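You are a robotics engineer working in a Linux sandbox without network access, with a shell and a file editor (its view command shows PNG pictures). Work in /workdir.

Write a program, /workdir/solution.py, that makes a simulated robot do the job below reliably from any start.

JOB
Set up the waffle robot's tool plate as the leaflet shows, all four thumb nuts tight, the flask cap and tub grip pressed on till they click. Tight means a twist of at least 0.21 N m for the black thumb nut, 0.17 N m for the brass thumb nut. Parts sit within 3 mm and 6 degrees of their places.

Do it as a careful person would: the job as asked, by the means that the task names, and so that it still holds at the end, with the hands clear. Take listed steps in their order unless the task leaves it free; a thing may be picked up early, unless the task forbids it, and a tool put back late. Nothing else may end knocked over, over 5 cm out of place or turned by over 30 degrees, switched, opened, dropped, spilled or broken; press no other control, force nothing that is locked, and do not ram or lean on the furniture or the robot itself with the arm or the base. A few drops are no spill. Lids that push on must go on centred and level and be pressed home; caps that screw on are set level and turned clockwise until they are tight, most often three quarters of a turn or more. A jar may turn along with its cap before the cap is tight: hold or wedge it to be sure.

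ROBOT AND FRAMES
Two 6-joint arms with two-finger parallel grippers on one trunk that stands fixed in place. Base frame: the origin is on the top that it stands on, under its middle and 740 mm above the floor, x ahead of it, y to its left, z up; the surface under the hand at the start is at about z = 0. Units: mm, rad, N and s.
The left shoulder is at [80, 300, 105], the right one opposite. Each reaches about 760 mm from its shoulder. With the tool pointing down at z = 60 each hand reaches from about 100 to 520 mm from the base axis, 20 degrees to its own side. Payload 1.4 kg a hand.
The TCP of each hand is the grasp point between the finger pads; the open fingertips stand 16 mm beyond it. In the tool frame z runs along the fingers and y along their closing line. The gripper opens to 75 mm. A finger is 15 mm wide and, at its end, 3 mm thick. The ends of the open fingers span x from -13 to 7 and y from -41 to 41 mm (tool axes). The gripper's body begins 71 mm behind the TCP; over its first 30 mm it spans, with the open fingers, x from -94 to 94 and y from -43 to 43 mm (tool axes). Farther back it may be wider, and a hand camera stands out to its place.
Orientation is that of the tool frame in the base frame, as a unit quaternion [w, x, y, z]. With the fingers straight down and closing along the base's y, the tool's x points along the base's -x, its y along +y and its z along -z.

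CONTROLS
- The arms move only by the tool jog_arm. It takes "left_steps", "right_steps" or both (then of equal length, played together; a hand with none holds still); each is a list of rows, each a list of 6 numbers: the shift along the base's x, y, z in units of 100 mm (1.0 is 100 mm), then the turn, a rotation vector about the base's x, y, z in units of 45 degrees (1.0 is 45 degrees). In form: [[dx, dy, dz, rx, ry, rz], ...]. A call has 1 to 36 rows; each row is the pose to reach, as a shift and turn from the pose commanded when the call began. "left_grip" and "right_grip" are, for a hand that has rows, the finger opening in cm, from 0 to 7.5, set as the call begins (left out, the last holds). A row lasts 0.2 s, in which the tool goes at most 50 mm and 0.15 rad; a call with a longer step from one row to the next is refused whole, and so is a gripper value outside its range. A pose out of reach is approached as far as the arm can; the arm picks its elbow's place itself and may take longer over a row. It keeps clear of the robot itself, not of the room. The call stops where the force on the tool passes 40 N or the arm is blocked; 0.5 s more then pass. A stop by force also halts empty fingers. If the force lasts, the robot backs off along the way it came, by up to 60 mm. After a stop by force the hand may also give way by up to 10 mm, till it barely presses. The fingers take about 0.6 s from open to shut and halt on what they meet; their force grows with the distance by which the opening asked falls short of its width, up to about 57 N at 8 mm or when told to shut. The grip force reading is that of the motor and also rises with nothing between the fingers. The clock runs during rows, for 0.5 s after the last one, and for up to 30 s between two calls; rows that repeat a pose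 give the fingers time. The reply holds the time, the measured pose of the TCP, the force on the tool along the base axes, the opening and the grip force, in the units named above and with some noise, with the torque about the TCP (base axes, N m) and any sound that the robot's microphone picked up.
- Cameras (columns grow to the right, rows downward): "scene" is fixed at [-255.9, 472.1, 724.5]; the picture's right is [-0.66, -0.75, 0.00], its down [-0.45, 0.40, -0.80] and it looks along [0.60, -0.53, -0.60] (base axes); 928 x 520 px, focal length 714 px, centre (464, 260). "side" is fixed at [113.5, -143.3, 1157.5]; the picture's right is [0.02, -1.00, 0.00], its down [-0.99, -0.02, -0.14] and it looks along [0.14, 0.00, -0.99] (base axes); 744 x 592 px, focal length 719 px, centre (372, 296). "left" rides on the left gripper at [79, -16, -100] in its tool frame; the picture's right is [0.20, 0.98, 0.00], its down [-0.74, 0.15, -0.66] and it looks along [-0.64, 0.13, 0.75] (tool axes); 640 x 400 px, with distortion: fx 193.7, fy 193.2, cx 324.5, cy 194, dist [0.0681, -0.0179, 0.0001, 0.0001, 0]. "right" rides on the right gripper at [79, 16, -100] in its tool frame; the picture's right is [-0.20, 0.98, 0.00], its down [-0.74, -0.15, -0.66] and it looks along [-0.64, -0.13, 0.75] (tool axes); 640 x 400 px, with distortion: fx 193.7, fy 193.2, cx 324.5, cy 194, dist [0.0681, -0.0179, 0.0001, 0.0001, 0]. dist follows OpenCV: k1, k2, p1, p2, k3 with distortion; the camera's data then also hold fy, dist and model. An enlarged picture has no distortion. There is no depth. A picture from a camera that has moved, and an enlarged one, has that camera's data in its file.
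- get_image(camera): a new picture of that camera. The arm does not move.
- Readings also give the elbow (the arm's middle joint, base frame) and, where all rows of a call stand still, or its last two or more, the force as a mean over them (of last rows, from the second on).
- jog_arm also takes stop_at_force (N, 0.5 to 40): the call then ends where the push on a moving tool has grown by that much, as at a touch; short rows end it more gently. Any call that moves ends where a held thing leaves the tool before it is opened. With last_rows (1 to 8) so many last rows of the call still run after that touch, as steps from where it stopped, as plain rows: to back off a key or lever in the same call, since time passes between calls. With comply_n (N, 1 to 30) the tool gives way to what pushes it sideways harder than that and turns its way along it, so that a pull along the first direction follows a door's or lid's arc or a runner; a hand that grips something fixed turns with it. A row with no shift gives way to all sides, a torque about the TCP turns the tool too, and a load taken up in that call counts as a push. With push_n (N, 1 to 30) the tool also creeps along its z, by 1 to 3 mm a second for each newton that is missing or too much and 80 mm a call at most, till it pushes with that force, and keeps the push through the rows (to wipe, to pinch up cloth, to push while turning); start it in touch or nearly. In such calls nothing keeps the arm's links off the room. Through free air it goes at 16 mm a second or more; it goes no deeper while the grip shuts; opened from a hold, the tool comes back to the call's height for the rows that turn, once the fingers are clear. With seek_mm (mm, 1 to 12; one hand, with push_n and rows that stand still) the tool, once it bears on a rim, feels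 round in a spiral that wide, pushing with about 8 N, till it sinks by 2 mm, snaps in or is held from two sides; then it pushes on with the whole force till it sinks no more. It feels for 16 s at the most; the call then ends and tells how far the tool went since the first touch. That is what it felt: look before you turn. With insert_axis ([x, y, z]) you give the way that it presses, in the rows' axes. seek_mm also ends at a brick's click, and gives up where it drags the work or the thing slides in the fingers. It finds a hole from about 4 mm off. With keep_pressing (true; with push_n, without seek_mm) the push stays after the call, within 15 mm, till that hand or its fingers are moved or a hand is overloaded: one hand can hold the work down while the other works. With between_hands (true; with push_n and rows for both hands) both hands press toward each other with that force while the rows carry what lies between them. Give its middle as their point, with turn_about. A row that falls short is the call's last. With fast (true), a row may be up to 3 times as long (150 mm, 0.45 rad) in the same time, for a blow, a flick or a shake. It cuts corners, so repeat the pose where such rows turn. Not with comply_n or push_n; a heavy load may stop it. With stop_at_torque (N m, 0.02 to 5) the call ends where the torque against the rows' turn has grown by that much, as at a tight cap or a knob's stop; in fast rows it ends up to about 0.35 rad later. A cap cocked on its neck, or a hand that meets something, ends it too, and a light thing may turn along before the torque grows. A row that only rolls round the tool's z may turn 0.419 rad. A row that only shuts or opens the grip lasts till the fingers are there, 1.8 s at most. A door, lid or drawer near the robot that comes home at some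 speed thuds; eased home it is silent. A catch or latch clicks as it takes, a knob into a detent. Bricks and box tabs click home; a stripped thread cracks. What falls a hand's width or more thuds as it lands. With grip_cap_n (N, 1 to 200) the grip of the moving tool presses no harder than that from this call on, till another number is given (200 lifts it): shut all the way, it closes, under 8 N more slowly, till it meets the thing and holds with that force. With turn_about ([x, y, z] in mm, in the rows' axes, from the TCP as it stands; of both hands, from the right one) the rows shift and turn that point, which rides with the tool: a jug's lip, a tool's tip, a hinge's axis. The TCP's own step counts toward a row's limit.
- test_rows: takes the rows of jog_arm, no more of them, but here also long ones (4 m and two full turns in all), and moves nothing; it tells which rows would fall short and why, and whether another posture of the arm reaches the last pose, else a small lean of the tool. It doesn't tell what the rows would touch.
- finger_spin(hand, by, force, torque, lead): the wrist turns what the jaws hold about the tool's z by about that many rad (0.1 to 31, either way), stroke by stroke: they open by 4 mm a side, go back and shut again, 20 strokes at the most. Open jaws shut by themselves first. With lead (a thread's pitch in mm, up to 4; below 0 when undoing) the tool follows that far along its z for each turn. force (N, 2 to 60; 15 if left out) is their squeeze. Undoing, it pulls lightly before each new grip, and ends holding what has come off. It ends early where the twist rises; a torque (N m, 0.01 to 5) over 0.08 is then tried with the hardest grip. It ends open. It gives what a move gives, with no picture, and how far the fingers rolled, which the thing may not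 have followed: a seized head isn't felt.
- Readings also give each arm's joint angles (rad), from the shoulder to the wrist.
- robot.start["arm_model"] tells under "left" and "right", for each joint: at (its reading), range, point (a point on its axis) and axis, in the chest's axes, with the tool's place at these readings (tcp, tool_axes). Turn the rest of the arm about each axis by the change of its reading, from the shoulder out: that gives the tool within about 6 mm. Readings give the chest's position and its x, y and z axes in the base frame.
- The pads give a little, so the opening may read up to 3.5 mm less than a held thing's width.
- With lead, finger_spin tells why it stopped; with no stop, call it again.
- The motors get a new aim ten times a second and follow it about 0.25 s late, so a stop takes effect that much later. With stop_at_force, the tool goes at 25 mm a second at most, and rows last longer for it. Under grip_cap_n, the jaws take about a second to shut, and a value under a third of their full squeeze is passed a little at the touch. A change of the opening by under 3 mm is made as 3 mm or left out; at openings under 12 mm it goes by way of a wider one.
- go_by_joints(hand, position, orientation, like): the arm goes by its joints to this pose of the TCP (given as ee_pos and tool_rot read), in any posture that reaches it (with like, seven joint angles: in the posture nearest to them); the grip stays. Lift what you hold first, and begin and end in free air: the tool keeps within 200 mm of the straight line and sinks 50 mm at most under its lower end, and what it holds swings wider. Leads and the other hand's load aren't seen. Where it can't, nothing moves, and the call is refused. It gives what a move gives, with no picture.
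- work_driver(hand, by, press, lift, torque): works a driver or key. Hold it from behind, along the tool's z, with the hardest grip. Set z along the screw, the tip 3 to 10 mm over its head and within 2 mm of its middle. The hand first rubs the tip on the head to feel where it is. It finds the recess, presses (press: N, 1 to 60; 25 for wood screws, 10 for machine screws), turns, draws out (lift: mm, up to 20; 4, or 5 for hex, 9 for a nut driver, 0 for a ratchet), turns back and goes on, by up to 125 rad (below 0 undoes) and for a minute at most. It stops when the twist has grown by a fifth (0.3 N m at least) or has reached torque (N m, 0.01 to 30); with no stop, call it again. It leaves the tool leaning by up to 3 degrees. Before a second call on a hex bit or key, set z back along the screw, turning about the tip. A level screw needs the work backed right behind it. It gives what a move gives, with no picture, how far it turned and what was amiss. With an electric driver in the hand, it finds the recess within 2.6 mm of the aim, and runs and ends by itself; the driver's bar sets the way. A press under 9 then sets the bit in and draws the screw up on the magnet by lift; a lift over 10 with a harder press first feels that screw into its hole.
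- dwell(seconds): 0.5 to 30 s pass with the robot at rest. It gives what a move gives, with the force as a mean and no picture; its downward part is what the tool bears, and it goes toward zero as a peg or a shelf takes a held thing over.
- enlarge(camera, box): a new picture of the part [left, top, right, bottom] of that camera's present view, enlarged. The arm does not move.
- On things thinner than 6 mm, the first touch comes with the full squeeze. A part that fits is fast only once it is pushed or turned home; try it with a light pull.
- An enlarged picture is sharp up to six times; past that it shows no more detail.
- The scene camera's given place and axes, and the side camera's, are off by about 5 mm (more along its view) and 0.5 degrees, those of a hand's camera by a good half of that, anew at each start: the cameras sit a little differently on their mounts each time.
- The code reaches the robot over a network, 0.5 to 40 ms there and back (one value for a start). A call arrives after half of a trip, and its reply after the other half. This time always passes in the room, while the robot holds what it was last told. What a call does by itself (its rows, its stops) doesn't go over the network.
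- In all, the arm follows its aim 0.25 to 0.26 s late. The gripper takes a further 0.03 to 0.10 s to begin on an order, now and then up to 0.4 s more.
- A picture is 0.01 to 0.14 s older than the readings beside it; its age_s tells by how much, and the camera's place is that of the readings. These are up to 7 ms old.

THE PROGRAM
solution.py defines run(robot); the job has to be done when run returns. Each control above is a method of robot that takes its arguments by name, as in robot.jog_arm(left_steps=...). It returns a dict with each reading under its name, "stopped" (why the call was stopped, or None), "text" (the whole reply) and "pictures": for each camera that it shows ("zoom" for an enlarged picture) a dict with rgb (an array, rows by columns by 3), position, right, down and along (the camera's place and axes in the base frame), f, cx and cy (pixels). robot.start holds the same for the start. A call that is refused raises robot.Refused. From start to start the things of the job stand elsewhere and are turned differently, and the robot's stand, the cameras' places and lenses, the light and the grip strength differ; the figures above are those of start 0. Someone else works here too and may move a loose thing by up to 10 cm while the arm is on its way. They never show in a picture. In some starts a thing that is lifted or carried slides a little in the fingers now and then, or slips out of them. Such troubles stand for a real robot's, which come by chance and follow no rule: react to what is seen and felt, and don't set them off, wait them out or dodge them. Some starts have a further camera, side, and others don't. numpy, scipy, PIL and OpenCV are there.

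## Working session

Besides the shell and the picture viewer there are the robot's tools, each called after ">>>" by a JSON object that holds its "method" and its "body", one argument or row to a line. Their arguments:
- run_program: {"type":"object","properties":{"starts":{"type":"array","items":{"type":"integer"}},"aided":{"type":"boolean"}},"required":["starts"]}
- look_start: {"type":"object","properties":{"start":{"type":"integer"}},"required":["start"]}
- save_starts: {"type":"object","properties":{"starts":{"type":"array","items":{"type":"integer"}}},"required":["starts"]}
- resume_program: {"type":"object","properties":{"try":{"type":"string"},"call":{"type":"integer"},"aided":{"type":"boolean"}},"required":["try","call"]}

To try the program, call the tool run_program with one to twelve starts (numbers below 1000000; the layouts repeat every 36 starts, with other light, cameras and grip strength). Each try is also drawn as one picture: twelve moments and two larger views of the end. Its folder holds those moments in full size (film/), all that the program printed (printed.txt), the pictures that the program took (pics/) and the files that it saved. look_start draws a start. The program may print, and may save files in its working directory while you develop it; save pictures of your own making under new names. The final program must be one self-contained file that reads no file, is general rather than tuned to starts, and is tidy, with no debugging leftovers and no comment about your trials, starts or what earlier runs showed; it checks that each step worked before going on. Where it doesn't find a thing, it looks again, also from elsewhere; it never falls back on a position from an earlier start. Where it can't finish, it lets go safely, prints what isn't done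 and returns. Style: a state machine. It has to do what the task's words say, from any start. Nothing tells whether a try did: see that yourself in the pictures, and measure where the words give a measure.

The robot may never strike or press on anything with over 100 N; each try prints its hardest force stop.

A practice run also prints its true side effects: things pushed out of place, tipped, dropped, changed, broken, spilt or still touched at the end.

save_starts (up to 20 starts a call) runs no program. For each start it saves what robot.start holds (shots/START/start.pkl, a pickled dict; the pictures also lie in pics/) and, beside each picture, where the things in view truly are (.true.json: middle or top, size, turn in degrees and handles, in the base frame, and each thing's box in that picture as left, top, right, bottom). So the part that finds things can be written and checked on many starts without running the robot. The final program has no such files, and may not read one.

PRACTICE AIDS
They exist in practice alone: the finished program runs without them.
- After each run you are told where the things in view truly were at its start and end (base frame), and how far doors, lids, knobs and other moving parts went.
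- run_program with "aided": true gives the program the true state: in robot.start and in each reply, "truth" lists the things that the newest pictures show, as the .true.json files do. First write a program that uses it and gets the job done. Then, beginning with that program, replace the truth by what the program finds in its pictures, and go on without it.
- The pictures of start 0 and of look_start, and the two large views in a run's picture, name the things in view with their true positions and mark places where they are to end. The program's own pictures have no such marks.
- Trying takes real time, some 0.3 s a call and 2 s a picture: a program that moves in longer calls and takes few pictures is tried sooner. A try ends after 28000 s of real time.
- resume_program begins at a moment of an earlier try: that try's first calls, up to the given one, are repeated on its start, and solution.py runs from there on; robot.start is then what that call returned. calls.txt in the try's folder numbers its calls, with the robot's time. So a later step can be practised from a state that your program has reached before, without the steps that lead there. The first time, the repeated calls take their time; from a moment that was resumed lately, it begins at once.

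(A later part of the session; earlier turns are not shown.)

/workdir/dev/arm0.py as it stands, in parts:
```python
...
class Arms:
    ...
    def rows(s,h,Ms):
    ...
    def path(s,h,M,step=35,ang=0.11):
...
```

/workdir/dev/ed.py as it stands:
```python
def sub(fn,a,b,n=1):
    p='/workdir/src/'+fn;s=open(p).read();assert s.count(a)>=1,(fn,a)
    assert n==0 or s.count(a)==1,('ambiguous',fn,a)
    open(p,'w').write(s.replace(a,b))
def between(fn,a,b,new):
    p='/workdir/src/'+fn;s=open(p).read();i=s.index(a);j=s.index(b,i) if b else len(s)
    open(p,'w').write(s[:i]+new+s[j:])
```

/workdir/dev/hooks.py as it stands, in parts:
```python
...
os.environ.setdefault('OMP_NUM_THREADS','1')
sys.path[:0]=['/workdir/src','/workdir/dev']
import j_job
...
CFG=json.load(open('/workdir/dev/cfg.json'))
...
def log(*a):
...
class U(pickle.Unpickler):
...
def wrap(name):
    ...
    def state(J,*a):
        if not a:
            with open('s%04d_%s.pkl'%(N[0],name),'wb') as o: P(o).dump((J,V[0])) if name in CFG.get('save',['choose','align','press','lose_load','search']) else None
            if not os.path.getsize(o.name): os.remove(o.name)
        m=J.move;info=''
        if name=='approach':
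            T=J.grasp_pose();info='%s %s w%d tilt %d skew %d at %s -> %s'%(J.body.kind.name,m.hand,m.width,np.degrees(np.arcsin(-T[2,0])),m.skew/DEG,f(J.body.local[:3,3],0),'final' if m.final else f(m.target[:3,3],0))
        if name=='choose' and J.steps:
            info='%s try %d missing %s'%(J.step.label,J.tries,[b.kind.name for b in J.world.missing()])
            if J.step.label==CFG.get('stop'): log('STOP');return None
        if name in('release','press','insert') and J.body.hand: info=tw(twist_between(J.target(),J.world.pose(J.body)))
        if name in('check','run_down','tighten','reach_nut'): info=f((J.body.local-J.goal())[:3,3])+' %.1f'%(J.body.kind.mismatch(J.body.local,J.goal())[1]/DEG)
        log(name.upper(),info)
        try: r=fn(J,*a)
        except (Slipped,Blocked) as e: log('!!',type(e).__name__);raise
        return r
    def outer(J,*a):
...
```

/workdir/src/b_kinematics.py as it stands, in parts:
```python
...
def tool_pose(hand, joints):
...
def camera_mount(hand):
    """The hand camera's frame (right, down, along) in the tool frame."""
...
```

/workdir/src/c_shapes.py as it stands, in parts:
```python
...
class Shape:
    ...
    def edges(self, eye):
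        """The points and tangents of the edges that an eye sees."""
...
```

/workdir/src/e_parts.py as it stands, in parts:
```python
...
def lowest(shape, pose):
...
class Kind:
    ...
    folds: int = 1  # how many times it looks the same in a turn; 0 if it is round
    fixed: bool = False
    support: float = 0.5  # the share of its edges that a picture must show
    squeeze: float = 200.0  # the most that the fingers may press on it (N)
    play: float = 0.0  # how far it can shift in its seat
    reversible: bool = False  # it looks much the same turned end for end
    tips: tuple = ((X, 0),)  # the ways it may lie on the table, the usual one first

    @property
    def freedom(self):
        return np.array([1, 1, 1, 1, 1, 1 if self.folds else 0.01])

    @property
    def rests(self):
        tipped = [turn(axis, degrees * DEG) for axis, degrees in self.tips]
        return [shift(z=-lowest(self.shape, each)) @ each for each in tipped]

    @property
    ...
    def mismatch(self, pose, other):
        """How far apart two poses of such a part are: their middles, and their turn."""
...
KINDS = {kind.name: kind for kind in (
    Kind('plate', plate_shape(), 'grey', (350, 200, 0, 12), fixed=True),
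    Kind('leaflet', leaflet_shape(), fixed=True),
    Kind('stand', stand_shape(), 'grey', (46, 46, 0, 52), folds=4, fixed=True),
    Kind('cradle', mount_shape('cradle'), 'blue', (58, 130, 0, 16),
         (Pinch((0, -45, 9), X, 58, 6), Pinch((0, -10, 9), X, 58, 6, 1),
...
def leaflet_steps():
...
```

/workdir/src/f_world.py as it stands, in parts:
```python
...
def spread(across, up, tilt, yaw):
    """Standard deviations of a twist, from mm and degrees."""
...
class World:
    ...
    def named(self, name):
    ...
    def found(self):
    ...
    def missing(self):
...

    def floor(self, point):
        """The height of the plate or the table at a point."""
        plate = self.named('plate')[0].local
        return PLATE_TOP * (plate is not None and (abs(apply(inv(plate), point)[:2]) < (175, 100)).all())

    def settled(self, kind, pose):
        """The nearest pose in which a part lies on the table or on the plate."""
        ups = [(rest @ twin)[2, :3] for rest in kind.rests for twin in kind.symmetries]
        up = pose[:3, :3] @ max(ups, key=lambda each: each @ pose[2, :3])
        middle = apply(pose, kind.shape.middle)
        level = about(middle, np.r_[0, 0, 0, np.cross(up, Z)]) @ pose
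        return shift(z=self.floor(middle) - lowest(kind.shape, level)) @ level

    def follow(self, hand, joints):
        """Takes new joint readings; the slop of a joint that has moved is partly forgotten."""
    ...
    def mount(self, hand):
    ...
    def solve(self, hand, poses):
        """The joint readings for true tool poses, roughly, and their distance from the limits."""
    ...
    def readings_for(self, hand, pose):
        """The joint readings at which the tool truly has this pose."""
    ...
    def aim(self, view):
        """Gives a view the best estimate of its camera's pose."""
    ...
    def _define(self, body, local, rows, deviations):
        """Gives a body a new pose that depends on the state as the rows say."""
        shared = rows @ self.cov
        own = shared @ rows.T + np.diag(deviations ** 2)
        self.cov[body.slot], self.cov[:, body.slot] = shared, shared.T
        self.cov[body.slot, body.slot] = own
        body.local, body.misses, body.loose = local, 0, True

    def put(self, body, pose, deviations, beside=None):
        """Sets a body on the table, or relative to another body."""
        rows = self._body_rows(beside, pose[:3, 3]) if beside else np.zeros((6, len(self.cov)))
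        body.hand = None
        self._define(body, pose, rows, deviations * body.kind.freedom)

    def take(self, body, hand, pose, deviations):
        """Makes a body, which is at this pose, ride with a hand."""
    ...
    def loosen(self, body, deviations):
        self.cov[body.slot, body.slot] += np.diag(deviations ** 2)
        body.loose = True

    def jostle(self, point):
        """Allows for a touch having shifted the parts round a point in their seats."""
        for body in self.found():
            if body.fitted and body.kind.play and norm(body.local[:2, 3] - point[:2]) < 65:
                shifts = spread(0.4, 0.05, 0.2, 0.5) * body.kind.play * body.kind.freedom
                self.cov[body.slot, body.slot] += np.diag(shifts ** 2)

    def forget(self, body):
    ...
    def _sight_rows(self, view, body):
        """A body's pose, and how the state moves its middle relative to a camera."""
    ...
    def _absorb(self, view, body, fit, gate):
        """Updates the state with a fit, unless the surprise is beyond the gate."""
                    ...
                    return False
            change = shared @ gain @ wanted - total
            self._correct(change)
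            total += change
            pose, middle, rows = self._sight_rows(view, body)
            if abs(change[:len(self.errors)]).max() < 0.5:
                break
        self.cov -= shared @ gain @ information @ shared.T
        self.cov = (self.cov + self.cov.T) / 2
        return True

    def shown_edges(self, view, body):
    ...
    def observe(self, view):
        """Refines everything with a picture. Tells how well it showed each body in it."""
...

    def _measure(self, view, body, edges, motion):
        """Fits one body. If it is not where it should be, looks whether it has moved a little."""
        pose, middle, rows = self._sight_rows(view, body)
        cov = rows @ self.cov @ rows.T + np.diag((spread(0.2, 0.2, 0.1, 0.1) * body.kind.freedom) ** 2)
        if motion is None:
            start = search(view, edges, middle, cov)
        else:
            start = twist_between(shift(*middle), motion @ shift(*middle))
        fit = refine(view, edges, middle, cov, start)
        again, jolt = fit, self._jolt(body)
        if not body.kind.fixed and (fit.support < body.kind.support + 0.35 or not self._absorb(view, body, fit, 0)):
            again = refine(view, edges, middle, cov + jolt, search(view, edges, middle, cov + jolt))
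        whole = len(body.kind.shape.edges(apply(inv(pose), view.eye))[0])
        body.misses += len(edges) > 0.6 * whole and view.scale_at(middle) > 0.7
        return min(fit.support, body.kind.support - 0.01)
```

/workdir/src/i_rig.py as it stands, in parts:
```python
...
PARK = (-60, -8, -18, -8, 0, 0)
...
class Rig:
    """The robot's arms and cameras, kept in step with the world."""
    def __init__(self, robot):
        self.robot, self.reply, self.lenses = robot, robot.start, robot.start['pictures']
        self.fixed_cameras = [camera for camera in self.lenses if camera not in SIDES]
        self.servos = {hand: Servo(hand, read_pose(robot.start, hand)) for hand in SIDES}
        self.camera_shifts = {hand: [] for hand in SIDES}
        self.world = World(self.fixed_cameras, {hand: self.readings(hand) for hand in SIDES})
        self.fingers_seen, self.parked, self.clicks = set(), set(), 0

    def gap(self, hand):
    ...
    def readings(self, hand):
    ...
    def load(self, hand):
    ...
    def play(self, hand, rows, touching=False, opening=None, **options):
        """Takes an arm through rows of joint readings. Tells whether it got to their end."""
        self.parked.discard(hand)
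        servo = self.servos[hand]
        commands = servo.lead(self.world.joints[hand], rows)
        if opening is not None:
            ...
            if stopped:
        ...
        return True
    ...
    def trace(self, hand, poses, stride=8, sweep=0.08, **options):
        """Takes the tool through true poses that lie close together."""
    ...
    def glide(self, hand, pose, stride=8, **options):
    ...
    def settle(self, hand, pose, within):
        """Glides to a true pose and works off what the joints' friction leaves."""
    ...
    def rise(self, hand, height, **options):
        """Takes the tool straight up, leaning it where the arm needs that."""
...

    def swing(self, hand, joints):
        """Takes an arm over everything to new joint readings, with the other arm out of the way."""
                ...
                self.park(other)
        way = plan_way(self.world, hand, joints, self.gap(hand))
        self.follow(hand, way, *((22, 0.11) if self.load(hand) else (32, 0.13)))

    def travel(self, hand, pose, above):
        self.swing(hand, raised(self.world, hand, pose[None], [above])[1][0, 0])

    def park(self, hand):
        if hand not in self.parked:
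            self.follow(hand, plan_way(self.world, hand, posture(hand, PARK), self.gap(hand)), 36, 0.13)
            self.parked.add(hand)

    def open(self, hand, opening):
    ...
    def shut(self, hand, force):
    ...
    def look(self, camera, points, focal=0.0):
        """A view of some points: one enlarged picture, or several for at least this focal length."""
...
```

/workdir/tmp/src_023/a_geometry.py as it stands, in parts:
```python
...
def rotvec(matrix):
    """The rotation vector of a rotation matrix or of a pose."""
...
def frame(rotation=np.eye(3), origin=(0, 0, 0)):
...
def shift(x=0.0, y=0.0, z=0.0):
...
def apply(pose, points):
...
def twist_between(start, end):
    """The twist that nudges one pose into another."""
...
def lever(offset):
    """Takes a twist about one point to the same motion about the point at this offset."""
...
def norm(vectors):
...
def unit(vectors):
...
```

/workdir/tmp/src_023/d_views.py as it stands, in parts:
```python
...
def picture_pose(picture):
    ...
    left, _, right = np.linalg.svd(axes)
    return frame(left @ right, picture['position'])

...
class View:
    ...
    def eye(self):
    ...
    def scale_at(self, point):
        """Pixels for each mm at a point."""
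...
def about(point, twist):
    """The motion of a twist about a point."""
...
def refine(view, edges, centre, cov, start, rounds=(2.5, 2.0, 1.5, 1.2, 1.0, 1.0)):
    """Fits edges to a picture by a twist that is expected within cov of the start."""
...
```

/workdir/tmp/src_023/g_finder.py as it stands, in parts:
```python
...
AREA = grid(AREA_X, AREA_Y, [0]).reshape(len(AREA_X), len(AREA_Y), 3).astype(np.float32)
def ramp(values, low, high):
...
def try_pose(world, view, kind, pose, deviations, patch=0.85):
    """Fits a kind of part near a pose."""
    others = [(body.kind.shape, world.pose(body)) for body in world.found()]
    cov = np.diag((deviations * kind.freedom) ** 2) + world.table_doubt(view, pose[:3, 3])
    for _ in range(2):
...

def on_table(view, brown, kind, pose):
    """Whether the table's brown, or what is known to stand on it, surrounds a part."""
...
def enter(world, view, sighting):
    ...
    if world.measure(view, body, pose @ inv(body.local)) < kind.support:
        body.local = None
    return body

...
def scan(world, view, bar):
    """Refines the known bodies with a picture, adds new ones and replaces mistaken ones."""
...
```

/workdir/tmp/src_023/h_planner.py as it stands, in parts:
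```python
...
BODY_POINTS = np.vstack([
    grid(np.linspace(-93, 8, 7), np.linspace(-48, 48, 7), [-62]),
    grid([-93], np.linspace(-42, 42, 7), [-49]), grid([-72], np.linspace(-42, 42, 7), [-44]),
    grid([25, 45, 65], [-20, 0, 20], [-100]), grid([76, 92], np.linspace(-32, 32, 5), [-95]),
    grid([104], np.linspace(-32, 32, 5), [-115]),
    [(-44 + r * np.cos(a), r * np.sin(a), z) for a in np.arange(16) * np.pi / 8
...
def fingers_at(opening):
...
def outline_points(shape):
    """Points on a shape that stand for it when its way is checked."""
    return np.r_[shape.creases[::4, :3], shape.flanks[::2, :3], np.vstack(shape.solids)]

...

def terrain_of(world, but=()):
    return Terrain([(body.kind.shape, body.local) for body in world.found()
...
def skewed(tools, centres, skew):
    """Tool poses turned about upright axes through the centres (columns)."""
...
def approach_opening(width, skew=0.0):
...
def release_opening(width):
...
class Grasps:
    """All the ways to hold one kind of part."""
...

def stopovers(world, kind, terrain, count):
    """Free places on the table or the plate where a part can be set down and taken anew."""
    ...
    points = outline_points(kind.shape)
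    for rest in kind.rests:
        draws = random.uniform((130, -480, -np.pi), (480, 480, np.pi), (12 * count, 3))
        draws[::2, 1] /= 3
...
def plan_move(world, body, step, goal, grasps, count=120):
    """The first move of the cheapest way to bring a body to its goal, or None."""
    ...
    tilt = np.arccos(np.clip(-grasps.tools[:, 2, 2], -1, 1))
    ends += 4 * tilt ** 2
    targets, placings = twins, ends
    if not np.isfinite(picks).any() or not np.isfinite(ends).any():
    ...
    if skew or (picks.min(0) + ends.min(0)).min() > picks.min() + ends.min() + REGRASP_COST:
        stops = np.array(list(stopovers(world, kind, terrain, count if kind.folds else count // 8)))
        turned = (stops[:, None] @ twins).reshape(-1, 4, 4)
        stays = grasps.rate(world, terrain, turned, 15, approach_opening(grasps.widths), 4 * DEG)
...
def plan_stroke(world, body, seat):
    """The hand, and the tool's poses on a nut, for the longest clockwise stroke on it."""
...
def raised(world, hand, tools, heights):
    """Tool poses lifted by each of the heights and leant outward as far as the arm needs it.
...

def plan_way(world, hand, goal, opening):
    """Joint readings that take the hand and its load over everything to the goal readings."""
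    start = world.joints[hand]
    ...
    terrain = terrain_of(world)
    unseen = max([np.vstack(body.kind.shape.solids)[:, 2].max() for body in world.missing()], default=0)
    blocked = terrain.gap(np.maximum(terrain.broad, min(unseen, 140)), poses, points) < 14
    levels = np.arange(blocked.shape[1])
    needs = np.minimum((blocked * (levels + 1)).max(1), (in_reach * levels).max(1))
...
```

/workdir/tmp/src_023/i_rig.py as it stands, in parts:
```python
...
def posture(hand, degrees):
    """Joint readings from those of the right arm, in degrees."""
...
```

```bash
cd /workdir; python3 - <<'EOF'
import sys;sys.path.insert(0,'dev')
from ed import *
between('e_parts.py','''    @property
    def freedom''','''    @property
    def rests''','''    def doubt(self, pose, deviations):
        """The covariance of a twist of such a part. A round one's turn about its axis is left out."""
        root = np.diag(deviations)
        if not self.folds:
            root[3:] -= 0.99 * np.outer(pose[:3, 2], pose[:3, 2]) @ root[3:]
        return root @ root.T

''')
sub('f_world.py','''        own = shared @ rows.T + np.diag(deviations ** 2)''','''        own = shared @ rows.T + body.kind.doubt(local, deviations)''')
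sub('f_world.py','''self._define(body, pose, rows, deviations * body.kind.freedom)''','''self._define(body, pose, rows, deviations)''')
sub('f_world.py','''        self.cov[body.slot, body.slot] += np.diag(deviations ** 2)
''','''        self.cov[body.slot, body.slot] += body.kind.doubt(body.local, deviations)
''')
sub('f_world.py','''                shifts = spread(0.4, 0.05, 0.2, 0.5) * body.kind.play * body.kind.freedom
                self.cov[body.slot, body.slot] += np.diag(shifts ** 2)
''','''                shifts = spread(0.4, 0.05, 0.2, 0.5) * body.kind.play
                self.cov[body.slot, body.slot] += body.kind.doubt(body.local, shifts)
''')
sub('f_world.py','''        self.cov = (self.cov + self.cov.T) / 2
''','''        self.cov = (self.cov + self.cov.T) / 2
        body.misses, body.loose = 0, False
''')
between('f_world.py','''    def _measure(''',None,'''    def _jolt(self, body):
        """The covariance of a sudden move: a slide between the fingers, or a push."""
        if body.hand:
            arm = lever(body.local[:3, 3] - 8 * Z)
            return arm @ body.kind.doubt(body.local, np.r_[3.5, 0.8, 3.5, 2 * DEG, 8 * DEG, 2 * DEG]) @ arm.T
        lying = lowest(body.kind.shape, body.local) < self.floor(body.local[:3, 3]) + 1.5
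        return body.kind.doubt(body.local, spread(3, 0.5, 0.5, 4) if lying else spread(2.5, 2, 2.5, 4))

    def _measure(self, view, body, edges, motion):
        """Fits one body. If it is not where it should be, looks whether it has moved a little."""
        (pose, middle, rows), kind = self._sight_rows(view, body), body.kind
        cov = rows @ self.cov @ rows.T + kind.doubt(pose, spread(0.2, 0.2, 0.1, 0.1))
        if motion is None:
            start = search(view, edges, middle, cov)
        else:
            start = twist_between(shift(*middle), motion @ shift(*middle))
        fit = refine(view, edges, middle, cov, start)
        steady = kind.fixed or len(edges) < 40
        clear = steady or fit.support > kind.support + 0.35
        if clear and fit.support >= kind.support and self._absorb(view, body, fit, 30):
            return fit.support
        if not steady:
            jolt = self._jolt(body)
            cov += rows[:, body.slot] @ jolt @ rows[:, body.slot].T
            again = refine(view, edges, middle, cov, search(view, edges, middle, cov))
            if not clear and fit.support >= max(kind.support, again.support - 0.1):
                if self._absorb(view, body, fit, 30):
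                    return fit.support
            if again.support >= max(kind.support + 0.1, fit.support - 0.02):
                self.cov[body.slot, body.slot] += jolt
                if self._absorb(view, body, again, 60):
                    return again.support
        whole = len(kind.shape.edges(apply(inv(pose), view.eye))[0])
        body.misses += len(edges) > 0.6 * whole and view.scale_at(middle) > 0.7
        return min(fit.support, kind.support - 0.01)
''')
# ---- finder
sub('g_finder.py','''    cov = np.diag((deviations * kind.freedom) ** 2) + world''','''    cov = kind.doubt(pose, deviations) + world''')
sub('g_finder.py','''for rest in kind.rests
''','''for rest in kind.rests[:2]
''')
sub('g_finder.py','''            body.local = None
    judged = []''','''            world.forget(body)
    judged = []''')
sub('g_finder.py','''def on_table(''','''def reversed_pose(world, view, body):
    """A part's pose turned end for end, if a picture shows its marks better that way."""
    kind, pose = body.kind, body.local
    turned = pose @ about(kind.shape.middle, np.r_[0, 0, 0, np.pi * Y])
    body.local = None
    fits = [try_pose(world, view, kind, each, spread(0.7, 0.3, 0.3, 1)) for each in (pose, turned)]
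    body.local = pose
    return turned if all(fits) and fits[1].support > fits[0].support + 0.03 else None


def on_table(''')
# ---- planner
sub('h_planner.py','''    for rest in kind.rests:
        draws''','''    for rest in rests:
        draws''')
sub('h_planner.py','''def stopovers(world, kind, terrain, count):''','''def stopovers(world, kind, rests, terrain, count):''')
sub('h_planner.py','''    ends += 4 * tilt ** 2
''','''    ends += (30 if step.clicks else 6) * tilt ** 2
''')
sub('h_planner.py','''        stops = np.array(list(stopovers(world, kind, terrain, count if kind.folds else count // 8)))
''','''        up = body.local[2, :3] @ twins[:, :3, :3]
        way = next((i for i, rest in enumerate(kind.rests) if (up @ rest[2, :3]).max() > 0.8), 0)
        rests = [rest for i, rest in enumerate(kind.rests) if i == way or rest[2, 2] > (0.9, -0.5)[way > 0]]
        stops = np.array(list(stopovers(world, kind, rests, terrain, count if kind.folds else count // 8)))
''')
sub('h_planner.py','''def plan_way(world, hand, goal, opening):
    """Joint readings that take the hand and its load over everything to the goal readings."""''','''def plan_lookouts(world, point, count):
    """Hands and joint readings from which their cameras see a point from different sides."""
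    postures = [(hand, posture(hand, (yaw, *arm, pitch, *wrist))) for hand, yaw, arm, pitch, wrist in itertools.product(
        SIDES, range(-80, 91, 10), ((-25, 12), (-10, 5), (5, -5), (20, -20), (35, -42)), (-6, -25),
        ((0, 0), (20, -90), (-20, 90)))]
    tools = np.array([tool_pose(hand, joints) for hand, joints in postures])
    cameras = tools @ np.array([camera_mount(hand) for hand, _ in postures])
    seen = np.einsum('nab,na->nb', cameras[:, :3, :3], point - cameras[:, :3, 3])
    costs = 250 * norm(unit(seen) - unit(np.array([0, -0.2, 1]))) + abs(norm(seen) - 260)
    terrain = terrain_of(world)
    costs[terrain.gap(np.maximum(terrain.broad, 100), tools, np.r_[BODY_POINTS, fingers_at(OPEN)]) < 30] = np.inf
    for _ in range(count):
        best = costs.argmin()
        yield postures[best]
        costs += 250 * ramp(norm(cameras[:, :3, 3] - cameras[best, :3, 3]), 170, 40)


def plan_way(world, hand, goal, opening, floor=0.0):
    """Joint readings that take the hand and its load over everything to the goal readings."""''')
sub('h_planner.py','''    unseen = max([np.vstack(body.kind.shape.solids)[:, 2].max() for body in world.missing()], default=0)
    blocked = terrain.gap(np.maximum(terrain.broad, min(unseen, 140)), poses, points) < 14
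''','''    floor = max(floor, PLATE_TOP, min(tallest(world.missing()), 140))
    blocked = terrain.gap(np.maximum(terrain.broad, floor), poses, points) < 14
''')
sub('h_planner.py','''def terrain_of(''','''def tallest(bodies):
    return max((np.vstack(body.kind.shape.solids)[:, 2].max() for body in bodies), default=0.0)


def terrain_of(''')
sub('h_planner.py','''np.r_[shape.creases[::4, :3], shape.flanks[::2, :3], np.vstack(shape.solids)]''','''np.vstack([shape.creases[::4, :3], shape.flanks[::2, :3], shape.wires[::2, :3], *shape.solids])''')
# ---- rig
sub('i_rig.py','''    def swing(self, hand, joints):''','''    def swing(self, hand, joints, floor=0.0):''')
sub('i_rig.py','''        way = plan_way(self.world, hand, joints, self.gap(hand))
''','''        way = plan_way(self.world, hand, joints, self.gap(hand), floor)
''')
sub('i_rig.py','''    def travel(self, hand, pose, above):
        self.swing(hand, raised(self.world, hand, pose[None], [above])[1][0, 0])
''','''    def travel(self, hand, pose, above, floor=0.0):
        """Swings to a place straight over a true pose."""
        self.swing(hand, raised(self.world, hand, pose[None], [above])[1][0, 0], floor)

    def descend(self, hand, pose, above):
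        """Comes straight down to a place over a true pose."""
        start = max((self.world.tool(hand) - pose)[2, 3], above)
        heights = np.linspace(start, above, int((start - above) / 10) + 2)[1:]
        self.trace(hand, raised(self.world, hand, pose[None], heights)[0][0], 14)
''')
sub('i_rig.py','''            self.follow(hand, plan_way(self.world, hand, posture(hand, PARK), self.gap(hand)), 36, 0.13)
''','''            floor = tallest(self.world.loose_parts())
            self.follow(hand, plan_way(self.world, hand, posture(hand, PARK), self.gap(hand), floor), 36, 0.13)
''')
sub('f_world.py','''    def floor(self, point):''','''    def loose_parts(self):
        return [body for body in self.bodies if not body.kind.fixed and not body.fitted]

    def floor(self, point):''')
EOF
cat > src/j_job.py <<'EOF'
from i_rig import *

# --------------------------------------------------------------------------------------- job

# Postures (of the right arm, in degrees) from which the hand's camera looks down on the table.
LOOKOUTS = ((25, 0, -10, -6, 20, -90), (15, 10, -20, -6, -20, 90), (-30, 0, -10, -6, -20, 90),
            (5, -14, 0, -6, 0, 0))
MORE_LOOKOUTS = ((55, 10, -20, -6, 0, 0), (-20, 15, -25, -6, 0, 0), (-65, 0, -10, -6, 0, 0),
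                 (50, 0, -10, -6, -20, 90), (-60, 0, -10, -6, 20, -90), (20, 20, -30, -6, 0, 0))
TABLE_POINTS = AREA[20:-10:10, 35:-35:10].reshape(-1, 3) + 10 * Z


def corners_of(shape, pose, margin):
    points = apply(pose, np.vstack(shape.solids))
    return (points[:, None] + margin * np.r_[np.eye(3), -np.eye(3)]).reshape(-1, 3)


class Job:
    """The state machine. Each state is a method that returns the next one."""

    def __init__(self, robot):
        self.rig = Rig(robot)
        self.world = self.rig.world
        self.steps = list(leaflet_steps())
        self.grasps = {kind: Grasps(kind) for kind in KINDS.values() if kind.pinches}
        self.body = self.hand = self.move = self.stroke = self.taken_at = None
        self.tries = self.surveys = self.mishaps = self.probes = self.strokes = 0
        self.hover, self.drags = 0.0, []

    def run(self):
        state = self.survey
        while state:
            try:
                state = state()
            except Slipped:
                state = self.lose_load
            except (Blocked, self.rig.robot.Refused):
                self.mishaps += 1
                state = self.back_off if self.mishaps < 10 else self.report

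    # -- what the states share

    @property
    def step(self):
        return self.steps[0]

    @property
    def base(self):
        return self.world.named(self.step.base)[0]

    def goal(self):
        return self.base.local @ shift(*self.step.seat)

    def target(self):
        """Where the present move is to leave the part."""
        return self.goal() @ self.move.target if self.move.final else self.move.target

    def grasp_pose(self):
        pose, move = self.body.local, self.move
        return skewed(pose @ move.grasp, pose @ move.centre[:, None], move.skew)

    def placing_pose(self, height):
        """The tool's pose with the part so high over its target."""
        return shift(z=height) @ self.target() @ inv(self.body.local)

    def can_place(self):
        """Whether the part can still be set down, as it now sits between the fingers."""
        tool, terrain = self.placing_pose(0), terrain_of(self.world)
        return (self.world.solve(self.hand, tool)[1] > 0
                and terrain.gap(terrain.bare, tool, np.r_[BODY_POINTS, fingers_at(self.move.width + 3)]) > -1)

    def height(self):
        return (self.world.pose(self.body) - self.target())[2, 3]

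    def placed(self, height=0.0):
        """Whether the part is in its place, or at most so high over it."""
        pose, goal = self.body.local, self.goal()
        error = (pose - goal)[:3, 3]
        return (norm(error[:2]) < 2.5 and -3 < error[2] < height + 1.8
                and self.body.kind.mismatch(pose, goal)[1] < 4 * DEG)

    def on_nut(self):
        """The tool's poses in a stroke on the nut."""
        return shift(*self.goal()[:2, 3], self.body.local[2, 3]) @ self.stroke

    def turn_back(self):
        """Lets go of the nut, returns to the stroke's start and sees how far down it is."""
        poses, tool = self.on_nut(), self.world.tool(self.hand)
        nearest = norm(rotvec(inv(tool) @ poses)).argmin()
        self.rig.trace(self.hand, poses[nearest::-1], 8, 0.38, opening=self.body.kind.core[0] + 12, fast=True)
        self.world.loosen(self.body, spread(0.05, 0.4, 0.05, 0))
        self.world.jostle(self.goal()[:3, 3])
        self.inspect()

    def look_round(self, camera, bar, points=TABLE_POINTS):
        if camera in SIDES:
            local = apply(inv(self.world.tool(camera) @ self.world.mount(camera)), points)
            points, focal = points[(norm(local) < 570) & (local[:, 1] < 0.4 * local[:, 2])], 500
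        else:
            focal = 1.25 * norm(self.rig.lenses[camera]['position'] - 330 * X)
        view = self.rig.look(camera, points, focal)
        if view:
            scan(self.world, view, bar)

    def inspect(self, *more, margin=14):
        """Takes a close picture of the part. Gives the view if the part is there."""
        body = self.body
        points = [corners_of(body.kind.shape, pose, margin) for pose in (self.world.pose(body), *more)]
        view = self.rig.look(self.hand, np.vstack(points))
        if view and self.world.observe(view).get(body, 0) >= body.kind.support:
            body.sure = True
            return view
        return None

    def let_go(self):
        """Opens the fingers a little and lifts them off the part."""
        self.rig.open(self.hand, release_opening(self.move.width))
        self.rig.rise(self.hand, 28, touching=True)

    def lose_sight(self):
        self.world.forget(self.body)
        return self.search

    # -- the states

    def survey(self):
        rig, world = self.rig, self.world
        self.surveys += 1
        for hand in SIDES:
            rig.park(hand)
        for camera in rig.fixed_cameras:
            self.look_round(camera, 1.4)
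        for lookouts, bar in ((LOOKOUTS, 1.4), (MORE_LOOKOUTS, 1.3)):
            for hand in SIDES:
                for count, lookout in enumerate(lookouts):
                    if world.missing() or self.surveys == 1 and lookouts is LOOKOUTS and count < 3:
                        rig.swing(hand, posture(hand, lookout))
                        self.look_round(hand, bar)
        for body in world.missing():
            body.lead = None
        return self.choose

    def search(self):
        """Looks from several sides round the places from which parts have gone."""
        for body in self.world.missing():
            lead, body.lead = body.lead, None
            if lead is not None:
                for hand, joints in plan_lookouts(self.world, lead, 4):
                    self.rig.swing(hand, joints)
                    self.look_round(hand, 1.35, TABLE_POINTS[norm((TABLE_POINTS - lead)[:, :2]) < 190])
                    if body.local is not None:
                        break
        return self.choose

    def choose(self):
        """Plans the next move of the leaflet's present step."""
        world = self.world
        if not self.steps:
            return self.finish
        for body in world.loose_parts():
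            if body.local is not None and body.misses >= 2:
                world.forget(body)
        if any(body.lead is not None for body in world.missing()):
            return self.search
        bodies = [body for body in world.named(self.step.part) if body.local is not None and not body.fitted]
        if not bodies or self.base.local is None:
            return self.survey if self.surveys < 4 else self.finish
        self.tries += 1
        if self.tries > 12:
            return self.finish
        bodies.sort(key=lambda body: norm((body.local - self.goal())[:2, 3]) * (body is not self.body))
        for self.body in bodies:
            if self.step.lead and self.placed(self.step.bearing):
                return self.reach_nut
            self.move = plan_move(world, self.body, self.step, self.goal(), self.grasps[self.body.kind])
            if self.move:
                self.hand, self.body.local = self.move.hand, self.body.local @ self.move.twin
                return self.approach
        return self.lose_sight()

    def approach(self):
        """Comes down on the part in stages, looking each time whether it still lies as planned."""
        rig, hand, body, planned = self.rig, self.hand, self.body, self.body.local
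        floor = tallest(self.world.loose_parts())
        top = apply(body.local, np.vstack(body.kind.shape.solids))[:, 2].max()
        low = np.clip(top + 25 - self.grasp_pose()[2, 3], 30, 60)
        high = max(floor + 32 - self.grasp_pose()[2, 3], low)
        rig.travel(hand, self.grasp_pose(), high, floor)
        rig.open(hand, approach_opening(self.move.width, self.move.skew))
        self.world.loosen(body, spread(0.3, 0, 0, 0.5))
        for height, margin in ((high, 60), (low, 14), (10, 14))[int(high < low + 25):]:
            if height < high:
                rig.descend(hand, self.grasp_pose(), height)
            view = self.inspect(margin=margin)
            if not view:
                return self.lose_sight()
            if body.kind.reversible and height < high:
                turned = reversed_pose(self.world, view, body)
                body.local = body.local if turned is None else turned
            distance, angle = body.kind.mismatch(body.local, planned)
            if distance > 6 or angle > 6 * DEG:
                return self.choose
        return self.grasp

    def grasp(self):
        rig, hand, body, move = self.rig, self.hand, self.body, self.move
        rig.settle(hand, shift(z=4) @ self.grasp_pose(), 0.8)
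        rig.glide(hand, self.grasp_pose(), touching=True)
        rig.shut(hand, body.kind.squeeze)
        if not move.width - 4.5 < rig.gap(hand) < move.width + 2 + 30 * abs(move.skew):
            rig.open(hand, approach_opening(move.width, move.skew))
            rig.rise(hand, 28, touching=True)
            return self.lose_sight()
        tool = self.taken_at = self.world.tool(hand)
        pose, centre = body.local, (body.local @ move.centre)[:3]
        closing = (pose @ move.grasp)[:3, 1]
        squeezed = np.r_[tool[:3, 1] * ((tool[:3, 3] - centre) @ tool[:3, 1]), np.cross(closing, tool[:3, 1])]
        doubt = np.r_[0.4, 0.3, 0.3, np.array([0.6, 1, 0.6]) * DEG + abs(move.skew) / 2]
        self.world.take(body, hand, about(centre, squeezed) @ pose, doubt)
        body.width = move.width
        rig.rise(hand, 8)
        self.inspect()
        return self.carry

    def carry(self):
        travel = self.step.travel if self.move.final else 0
        self.rig.travel(self.hand, self.placing_pose(travel + 5), 8)
        self.world.loosen(self.body, spread(0.15, 0.15, 0.3, 0.3))
        if not self.inspect(self.target()):
            self.world.loosen(self.body, np.r_[4, 0.5, 4, 2 * DEG, 12 * DEG, 2 * DEG])
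            if not self.inspect(margin=30):
                return self.put_back
        if not self.can_place():
            return self.put_back
        self.hover, self.probes = travel + 2, 0
        return self.align if self.move.final else self.set_down

    def set_down(self):
        self.rig.glide(self.hand, self.placing_pose(4))
        self.rig.glide(self.hand, self.placing_pose(-0.5), 2, touching=True)
        return self.release

    def put_back(self):
        """Sets the part down where it was taken."""
        rig, hand, body = self.rig, self.hand, self.body
        tool = self.taken_at
        tool = shift(z=max(self.world.floor(tool[:3, 3]) - lowest(body.kind.shape, tool @ body.local), 0)) @ tool
        rig.travel(hand, tool, 15)
        rig.descend(hand, tool, 4)
        rig.glide(hand, tool, 2, touching=True)
        self.move.final = False
        return self.release

    def align(self):
        """Holds the part just over its seat, by sight."""
        self.probes += 1
        if self.probes > 14 or not self.can_place():
            return self.put_back
        for _ in range(3):
            self.rig.glide(self.hand, self.placing_pose(self.hover), touching=self.hover < self.step.travel)
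            self.inspect(self.target())
            error = twist_between(self.world.pose(self.body), self.target())
            if norm(error[:2]) < 1.2 and norm(error[3:]) < DEG:
                break
        return self.insert

    def insert(self):
        """Lowers the part. If it stands on a rim, the next try goes a little to one side."""
        rig, hand, step = self.rig, self.hand, self.step
        radius, angle = 0.45 * np.sqrt(max(self.probes - 2, 0)), 2.4 * self.probes
        aside = shift(radius * np.cos(angle), radius * np.sin(angle))
        end = step.bearing - 2
        for height in np.r_[np.arange(self.hover - 7, end + 3, -6), end]:
            rig.glide(hand, aside @ self.placing_pose(height), 3, touching=True)
            if self.height() > max(height + 2.8, step.bearing + 2):
                self.world.jostle(self.goal()[:3, 3])
                self.hover = min(self.height() + 3.5, step.travel + 2)
                return self.align
        self.world.jostle(self.goal()[:3, 3])
        return self.press if step.clicks else self.release

    def press(self):
        rig, hand = self.rig, self.hand
        clicks = rig.clicks
        for height in self.height() - np.arange(3, 19, 3):
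            rig.glide(hand, self.placing_pose(height), 2, touching=True)
            if rig.clicks > clicks:
                rig.glide(hand, self.placing_pose(self.height()), 3, touching=True)
                return self.release
        self.hover = self.step.travel + 2
        return self.align

    def release(self):
        world, body = self.world, self.body
        if self.move.final:
            height = self.step.bearing if self.step.lead else 0
            world.put(body, shift(z=height) @ self.target(), spread(0.6, 0.9, 0.9, 1), self.base)
        else:
            world.put(body, world.settled(body.kind, world.pose(body)), spread(1.5, 0.1, 0.1, 2))
        self.let_go()
        if not self.inspect():
            return self.lose_sight()
        return self.check if self.move.final and not self.step.lead else self.choose

    def reach_nut(self):
        rig, body = self.rig, self.body
        self.hand, self.stroke = plan_stroke(self.world, body, self.goal()[:3, 3])
        rig.travel(self.hand, self.on_nut()[0], 25)
        rig.open(self.hand, body.kind.core[0] + 12)
        self.inspect()
        rig.settle(self.hand, self.on_nut()[0], 1.5)
        self.strokes, self.drags = 0, []
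        return self.run_down

    def run_down(self):
        """One stroke with a light grip, which ends where the nut begins to bear."""
        rig, hand, body = self.rig, self.hand, self.body
        self.strokes += 1
        if self.strokes > 20:
            rig.rise(hand, 28)
            return self.choose
        drops = np.arange(len(self.stroke)) * self.step.lead / 72
        poses = [shift(z=-drop) @ pose for drop, pose in zip(drops, self.on_nut())]
        free = rig.trace(hand, poses, 8, 0.38, touching=True, opening=0, grip_cap_n=26, stop_at_torque=0.1,
                         fast=True)
        drag = rig.reply[hand + '_moment'][2]
        if free:
            body.local = shift(z=-drops[-1]) @ body.local
            self.drags.append(drag)
        self.turn_back()
        return self.run_down if free and drag < np.median(self.drags) + 0.1 else self.tighten

    def tighten(self):
        """Turns the nut in small steps with a firm grip until the twist is well over its mark."""
        rig, hand, twists = self.rig, self.hand, [0, 0]
        rig.shut(hand, self.body.kind.squeeze)
        for pose in self.on_nut()[1:15]:
            rig.glide(hand, pose, touching=True)
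            twists.append(rig.reply[hand + '_moment'][2] - np.median(self.drags or [0.1]))
            if min(twists[-2:]) > 1.5 * self.step.twist:
                break
        if min(twists[-2:]) < 1.25 * self.step.twist:
            self.turn_back()
            return self.run_down
        rig.open(hand, self.body.kind.core[0] + 12)
        rig.rise(hand, 28)
        self.world.jostle(self.goal()[:3, 3])
        self.inspect()
        return self.check

    def check(self):
        body = self.body
        if not self.placed():
            return self.choose
        twins = body.local @ body.kind.symmetries
        body.local = twins[norm(rotvec(inv(self.goal()) @ twins)).argmin()]
        body.fitted, self.tries = True, 0
        self.steps.pop(0)
        return self.choose

    def lose_load(self):
        self.world.forget(self.body)
        self.rig.open(self.hand, OPEN)
        self.rig.rise(self.hand, 30, touching=True)
        return self.search

    def back_off(self):
        """After an unforeseen touch or a refused move, goes up and takes stock."""
        hand = self.rig.moving
        self.rig.rise(hand, 30, touching=True)
        if self.rig.load(hand):
            return self.put_back
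        self.look_round(hand, 1.4)
        return self.choose

    def finish(self):
        for hand in SIDES:
            self.rig.park(hand)
        return self.report

    def report(self):
        print('Not done: ' + ', '.join(step.label for step in self.steps) if self.steps else 'The plate is set up.')


def run(robot):
    Job(robot).run()
EOF
python3 - <<'EOF'
import sys;sys.path.insert(0,'/workdir/dev')
from ed import *
sub('i_rig.py','''        self.parked.discard(hand)
''','''        self.moving = hand
        self.parked.discard(hand)
''')
sub('i_rig.py','''        self.fingers_seen, self.parked, self.clicks = set(), set(), 0
''','''        self.fingers_seen, self.parked, self.moving, self.clicks = set(), set(), None, 0
''')
s=open('/workdir/dev/hooks.py').read()
s=s.replace("""            J.run()
    except""","""            if CFG.get('script'): J.survey();exec(open(CFG['script']).read(),dict(globals(),J=J,R=R))
            else: J.run()
    except""")
s=s.replace("['choose','align','press','lose_load','search']","['choose','press','lose_load','search','put_back','back_off']")
open('/workdir/dev/hooks.py','w').write(s)
EOF
cat > tmp/orbit.py <<'EOF'
w,rig=J.world,J.rig
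b=w.named('tub')[0];J.body=b;out=[]
P=apply(b.local,b.kind.shape.middle)
hand='right' if P[1]<0 else 'left';J.hand=hand;ter=terrain_of(w)
cands=[]
for az in range(0,360,30):
    for el,dist in ((72,170),(50,170),(35,190)):
        d=-np.array([np.cos(az*DEG)*np.cos(el*DEG),np.sin(az*DEG)*np.cos(el*DEG),np.sin(el*DEG)])
        best=None
        for roll in range(0,360,15):
          for off in (0,15,30):
            x=unit(np.cross(d,Z));Rm=rot(d*roll*DEG)@np.c_[x,np.cross(d,x),d]@rot(-X*off*DEG)
            T=frame(Rm,P-d*dist)@inv(w.mount(hand));j,sp=w.solve(hand,T)
            if sp>4*DEG and T[2,2]<-0.5 and ter.gap(ter.broad,T,np.r_[BODY_POINTS,fingers_at(75)])>15:
                if not best or T[2,2]<best[0]: best=(T[2,2],T)
        if best: cands.append(best[1])
log('cands',len(cands))
for T in cands[::max(1,len(cands)//14)]:
    rig.swing(hand,w.readings_for(hand,T));v=rig.look(hand,corners_of(b.kind.shape,b.local,14))
    if v is None: continue
    keep=b.local;S=w.observe(v);w.aim(v);v._cache={}
    out.append((v,b.local.copy(),[(o.kind.name,w.pose(o)) for o in w.found() if o is not b]))
pickle.dump(out,open('orbit.pkl','wb'))
EOF
echo '{"script":"/workdir/tmp/orbit.py"}' > dev/cfg.json; python3 -c "
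import sys;sys.path.insert(0,'dev')
import hooks"
```

```text
(no output)
```

>>> {"method": "run_program", "body": {
  "starts": [6,5]
}}

```text
start 6: the program ran to its end; ended at 151 s after 107 calls; force stops 0; side effects: none; picture: runs/024_start6/film.png
truly, at the start (base frame, mm): fork dock middle [144.0, 447.0, 6.0], turned -61.0 degrees; flask holder middle [374.0, 295.0, 18.0], turned -99.0 degrees; tub cradle middle [188.0, -171.0, 8.0], turned -91.0 degrees; fork body middle [246.0, 315.0, 23.0], turned -111.0 degrees; fork skewer middle [477.0, 19.0, 6.0], turned -175.0 degrees; fork skewer middle [399.0, 397.0, 6.0], turned -91.0 degrees; fork clamp middle [525.0, 453.0, 8.0], turned -28.0 degrees; small flask middle [305.0, -401.0, 46.0], turned -87.0 degrees; small batter tub middle [284.0, -260.0, 23.0], turned -81.0 degrees; corded pull block middle [363.0, -168.0, 16.0], turned -152.0 degrees; oil brush middle [425.0, -137.0, 36.0], turned -177.0 degrees; black thumb nut middle [251.0, 518.0, 8.0], turned -35.0 degrees; black thumb nut middle [181.0, 69.0, 8.0], turned -6.0 degrees; black thumb nut middle [524.0, 241.0, 8.0], turned 42.0 degrees; brass thumb nut middle [477.0, -205.0, 8.0], turned -40.0 degrees; flask cap middle [492.0, 189.0, 9.0], turned 4.0 degrees
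truly, at the end (base frame, mm): fork dock middle [144.0, 447.0, 6.0], turned -61.0 degrees; flask holder middle [374.0, 295.0, 18.0], turned -99.0 degrees; tub cradle middle [188.0, -171.0, 8.0], turned -91.0 degrees; fork body middle [246.0, 315.0, 23.0], turned -111.0 degrees; fork skewer middle [477.0, 19.0, 6.0], turned -175.0 degrees; fork skewer middle [399.0, 397.0, 6.0], turned -91.0 degrees; fork clamp middle [525.0, 453.0, 8.0], turned -28.0 degrees; small flask middle [305.0, -401.0, 46.0], turned -87.0 degrees; small batter tub middle [284.0, -260.0, 23.0], turned -81.0 degrees; corded pull block middle [363.0, -168.0, 16.0], turned -152.0 degrees; oil brush middle [425.0, -137.0, 36.0], turned -177.0 degrees; black thumb nut middle [251.0, 518.0, 8.0], turned -35.0 degrees; black thumb nut middle [181.0, 69.0, 8.0], turned -6.0 degrees; black thumb nut middle [524.0, 241.0, 8.0], turned 42.0 degrees; brass thumb nut middle [477.0, -205.0, 8.0], turned -40.0 degrees; flask cap middle [492.0, 189.0, 9.0], turned 4.0 degrees
real 258 cpu 46 MB 334

start 5: the program ran to its end; ended at 118 s after 92 calls; force stops 0; side effects: none; picture: runs/024_start5/film.png
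truly, at the start (base frame, mm): fork dock middle [268.0, 108.0, 6.0], turned 99.0 degrees; flask holder middle [420.0, 73.0, 18.0], turned -60.0 degrees; tub cradle middle [207.0, -397.0, 8.0], turned -89.0 degrees; fork body middle [242.0, 208.0, 23.0], turned -24.0 degrees; fork skewer middle [517.0, 196.0, 6.0], turned -74.0 degrees; fork skewer middle [219.0, 302.0, 6.0], turned 54.0 degrees; fork clamp middle [453.0, 309.0, 8.0], turned 15.0 degrees; small flask middle [592.0, -467.0, 46.0], turned -80.0 degrees; small batter tub middle [197.0, -511.0, 23.0], turned -101.0 degrees; corded pull block middle [389.0, -394.0, 16.0], turned 131.0 degrees; oil brush middle [473.0, -555.0, 36.0], turned -79.0 degrees; black thumb nut middle [483.0, -177.0, 8.0], turned -155.0 degrees; black thumb nut middle [192.0, -55.0, 8.0], turned 79.0 degrees; black thumb nut middle [516.0, -56.0, 8.0], turned -64.0 degrees; brass thumb nut middle [466.0, -291.0, 8.0], turned -12.0 degrees; flask cap middle [138.0, -138.0, 9.0], turned 47.0 degrees
truly, at the end (base frame, mm): fork dock middle [268.0, 108.0, 6.0], turned 99.0 degrees; flask holder middle [420.0, 73.0, 18.0], turned -60.0 degrees; tub cradle middle [207.0, -397.0, 8.0], turned -89.0 degrees; fork body middle [242.0, 208.0, 23.0], turned -24.0 degrees; fork skewer middle [517.0, 196.0, 6.0], turned -74.0 degrees; fork skewer middle [219.0, 302.0, 6.0], turned 54.0 degrees; fork clamp middle [453.0, 309.0, 8.0], turned 15.0 degrees; small flask middle [592.0, -467.0, 46.0], turned -80.0 degrees; small batter tub middle [197.0, -511.0, 23.0], turned -101.0 degrees; corded pull block middle [389.0, -394.0, 16.0], turned 131.0 degrees; oil brush middle [473.0, -555.0, 36.0], turned -79.0 degrees; black thumb nut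 middle [483.0, -177.0, 8.0], turned -155.0 degrees; black thumb nut middle [192.0, -55.0, 8.0], turned 79.0 degrees; black thumb nut middle [516.0, -56.0, 8.0], turned -64.0 degrees; brass thumb nut middle [466.0, -291.0, 8.0], turned -12.0 degrees; flask cap middle [138.0, -138.0, 9.0], turned 47.0 degrees
real 200 cpu 37 MB 335
```

```bash
cd /workdir; ls; ls src dev tmp | head -120; wc -l src/*.py; cat dev/cfg.json
```

```text
dev
pics
runs
shots
solution.py
src
start0
tmp
dev:
__pycache__
arm0.py
cal0.py
cfg.json
data.py
ed.py
fing0.py
fing1.py
fit0.py
fit1.py
hand0.py
hooks.py
kin.py
load.py
mod0.py
rect.py
vis.py

src:
__pycache__
a_geometry.py
b_kinematics.py
c_shapes.py
d_views.py
e_parts.py
f_world.py
g_finder.py
h_planner.py
i_rig.py
j_job.py

tmp:
a.png
b.png
devsol.py
f1.pkl
f2.pkl
fit0.pkl
fit1.pkl
fr.png
fr.py
fr2.py
fr3.py
fr_left.pkl
fr_right.pkl
fv_right.pkl
g.py
gripv.pkl
h14.txt
hand_0.pkl
hand_14.pkl
k.py
l.py
leaf.png
leaf.py
lg.sh
m.png
m.py
mont.py
o.png
orbit.py
p.py
pa.txt
pb.txt
r.py
src_023
st.py
sv_0.pkl
sv_1.pkl
sv_10.pkl
sv_11.pkl
sv_12.pkl
sv_13.pkl
sv_2.pkl
sv_3.pkl
sv_4.pkl
sv_5.pkl
sv_6.pkl
sv_7.pkl
sv_8.pkl
sv_9.pkl
t.py
t2.py
t3.py
tubfit.py
tubv.pkl
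v0.png
v10.png
v11.png
v9.png
x0.py
x1.py
    92 src/a_geometry.py
    87 src/b_kinematics.py
   358 src/c_shapes.py
   276 src/d_views.py
   138 src/e_parts.py
   330 src/f_world.py
   253 src/g_finder.py
   308 src/h_planner.py
   216 src/i_rig.py
   386 src/j_job.py
  2444 total
{"script":"/workdir/tmp/orbit.py"}
```

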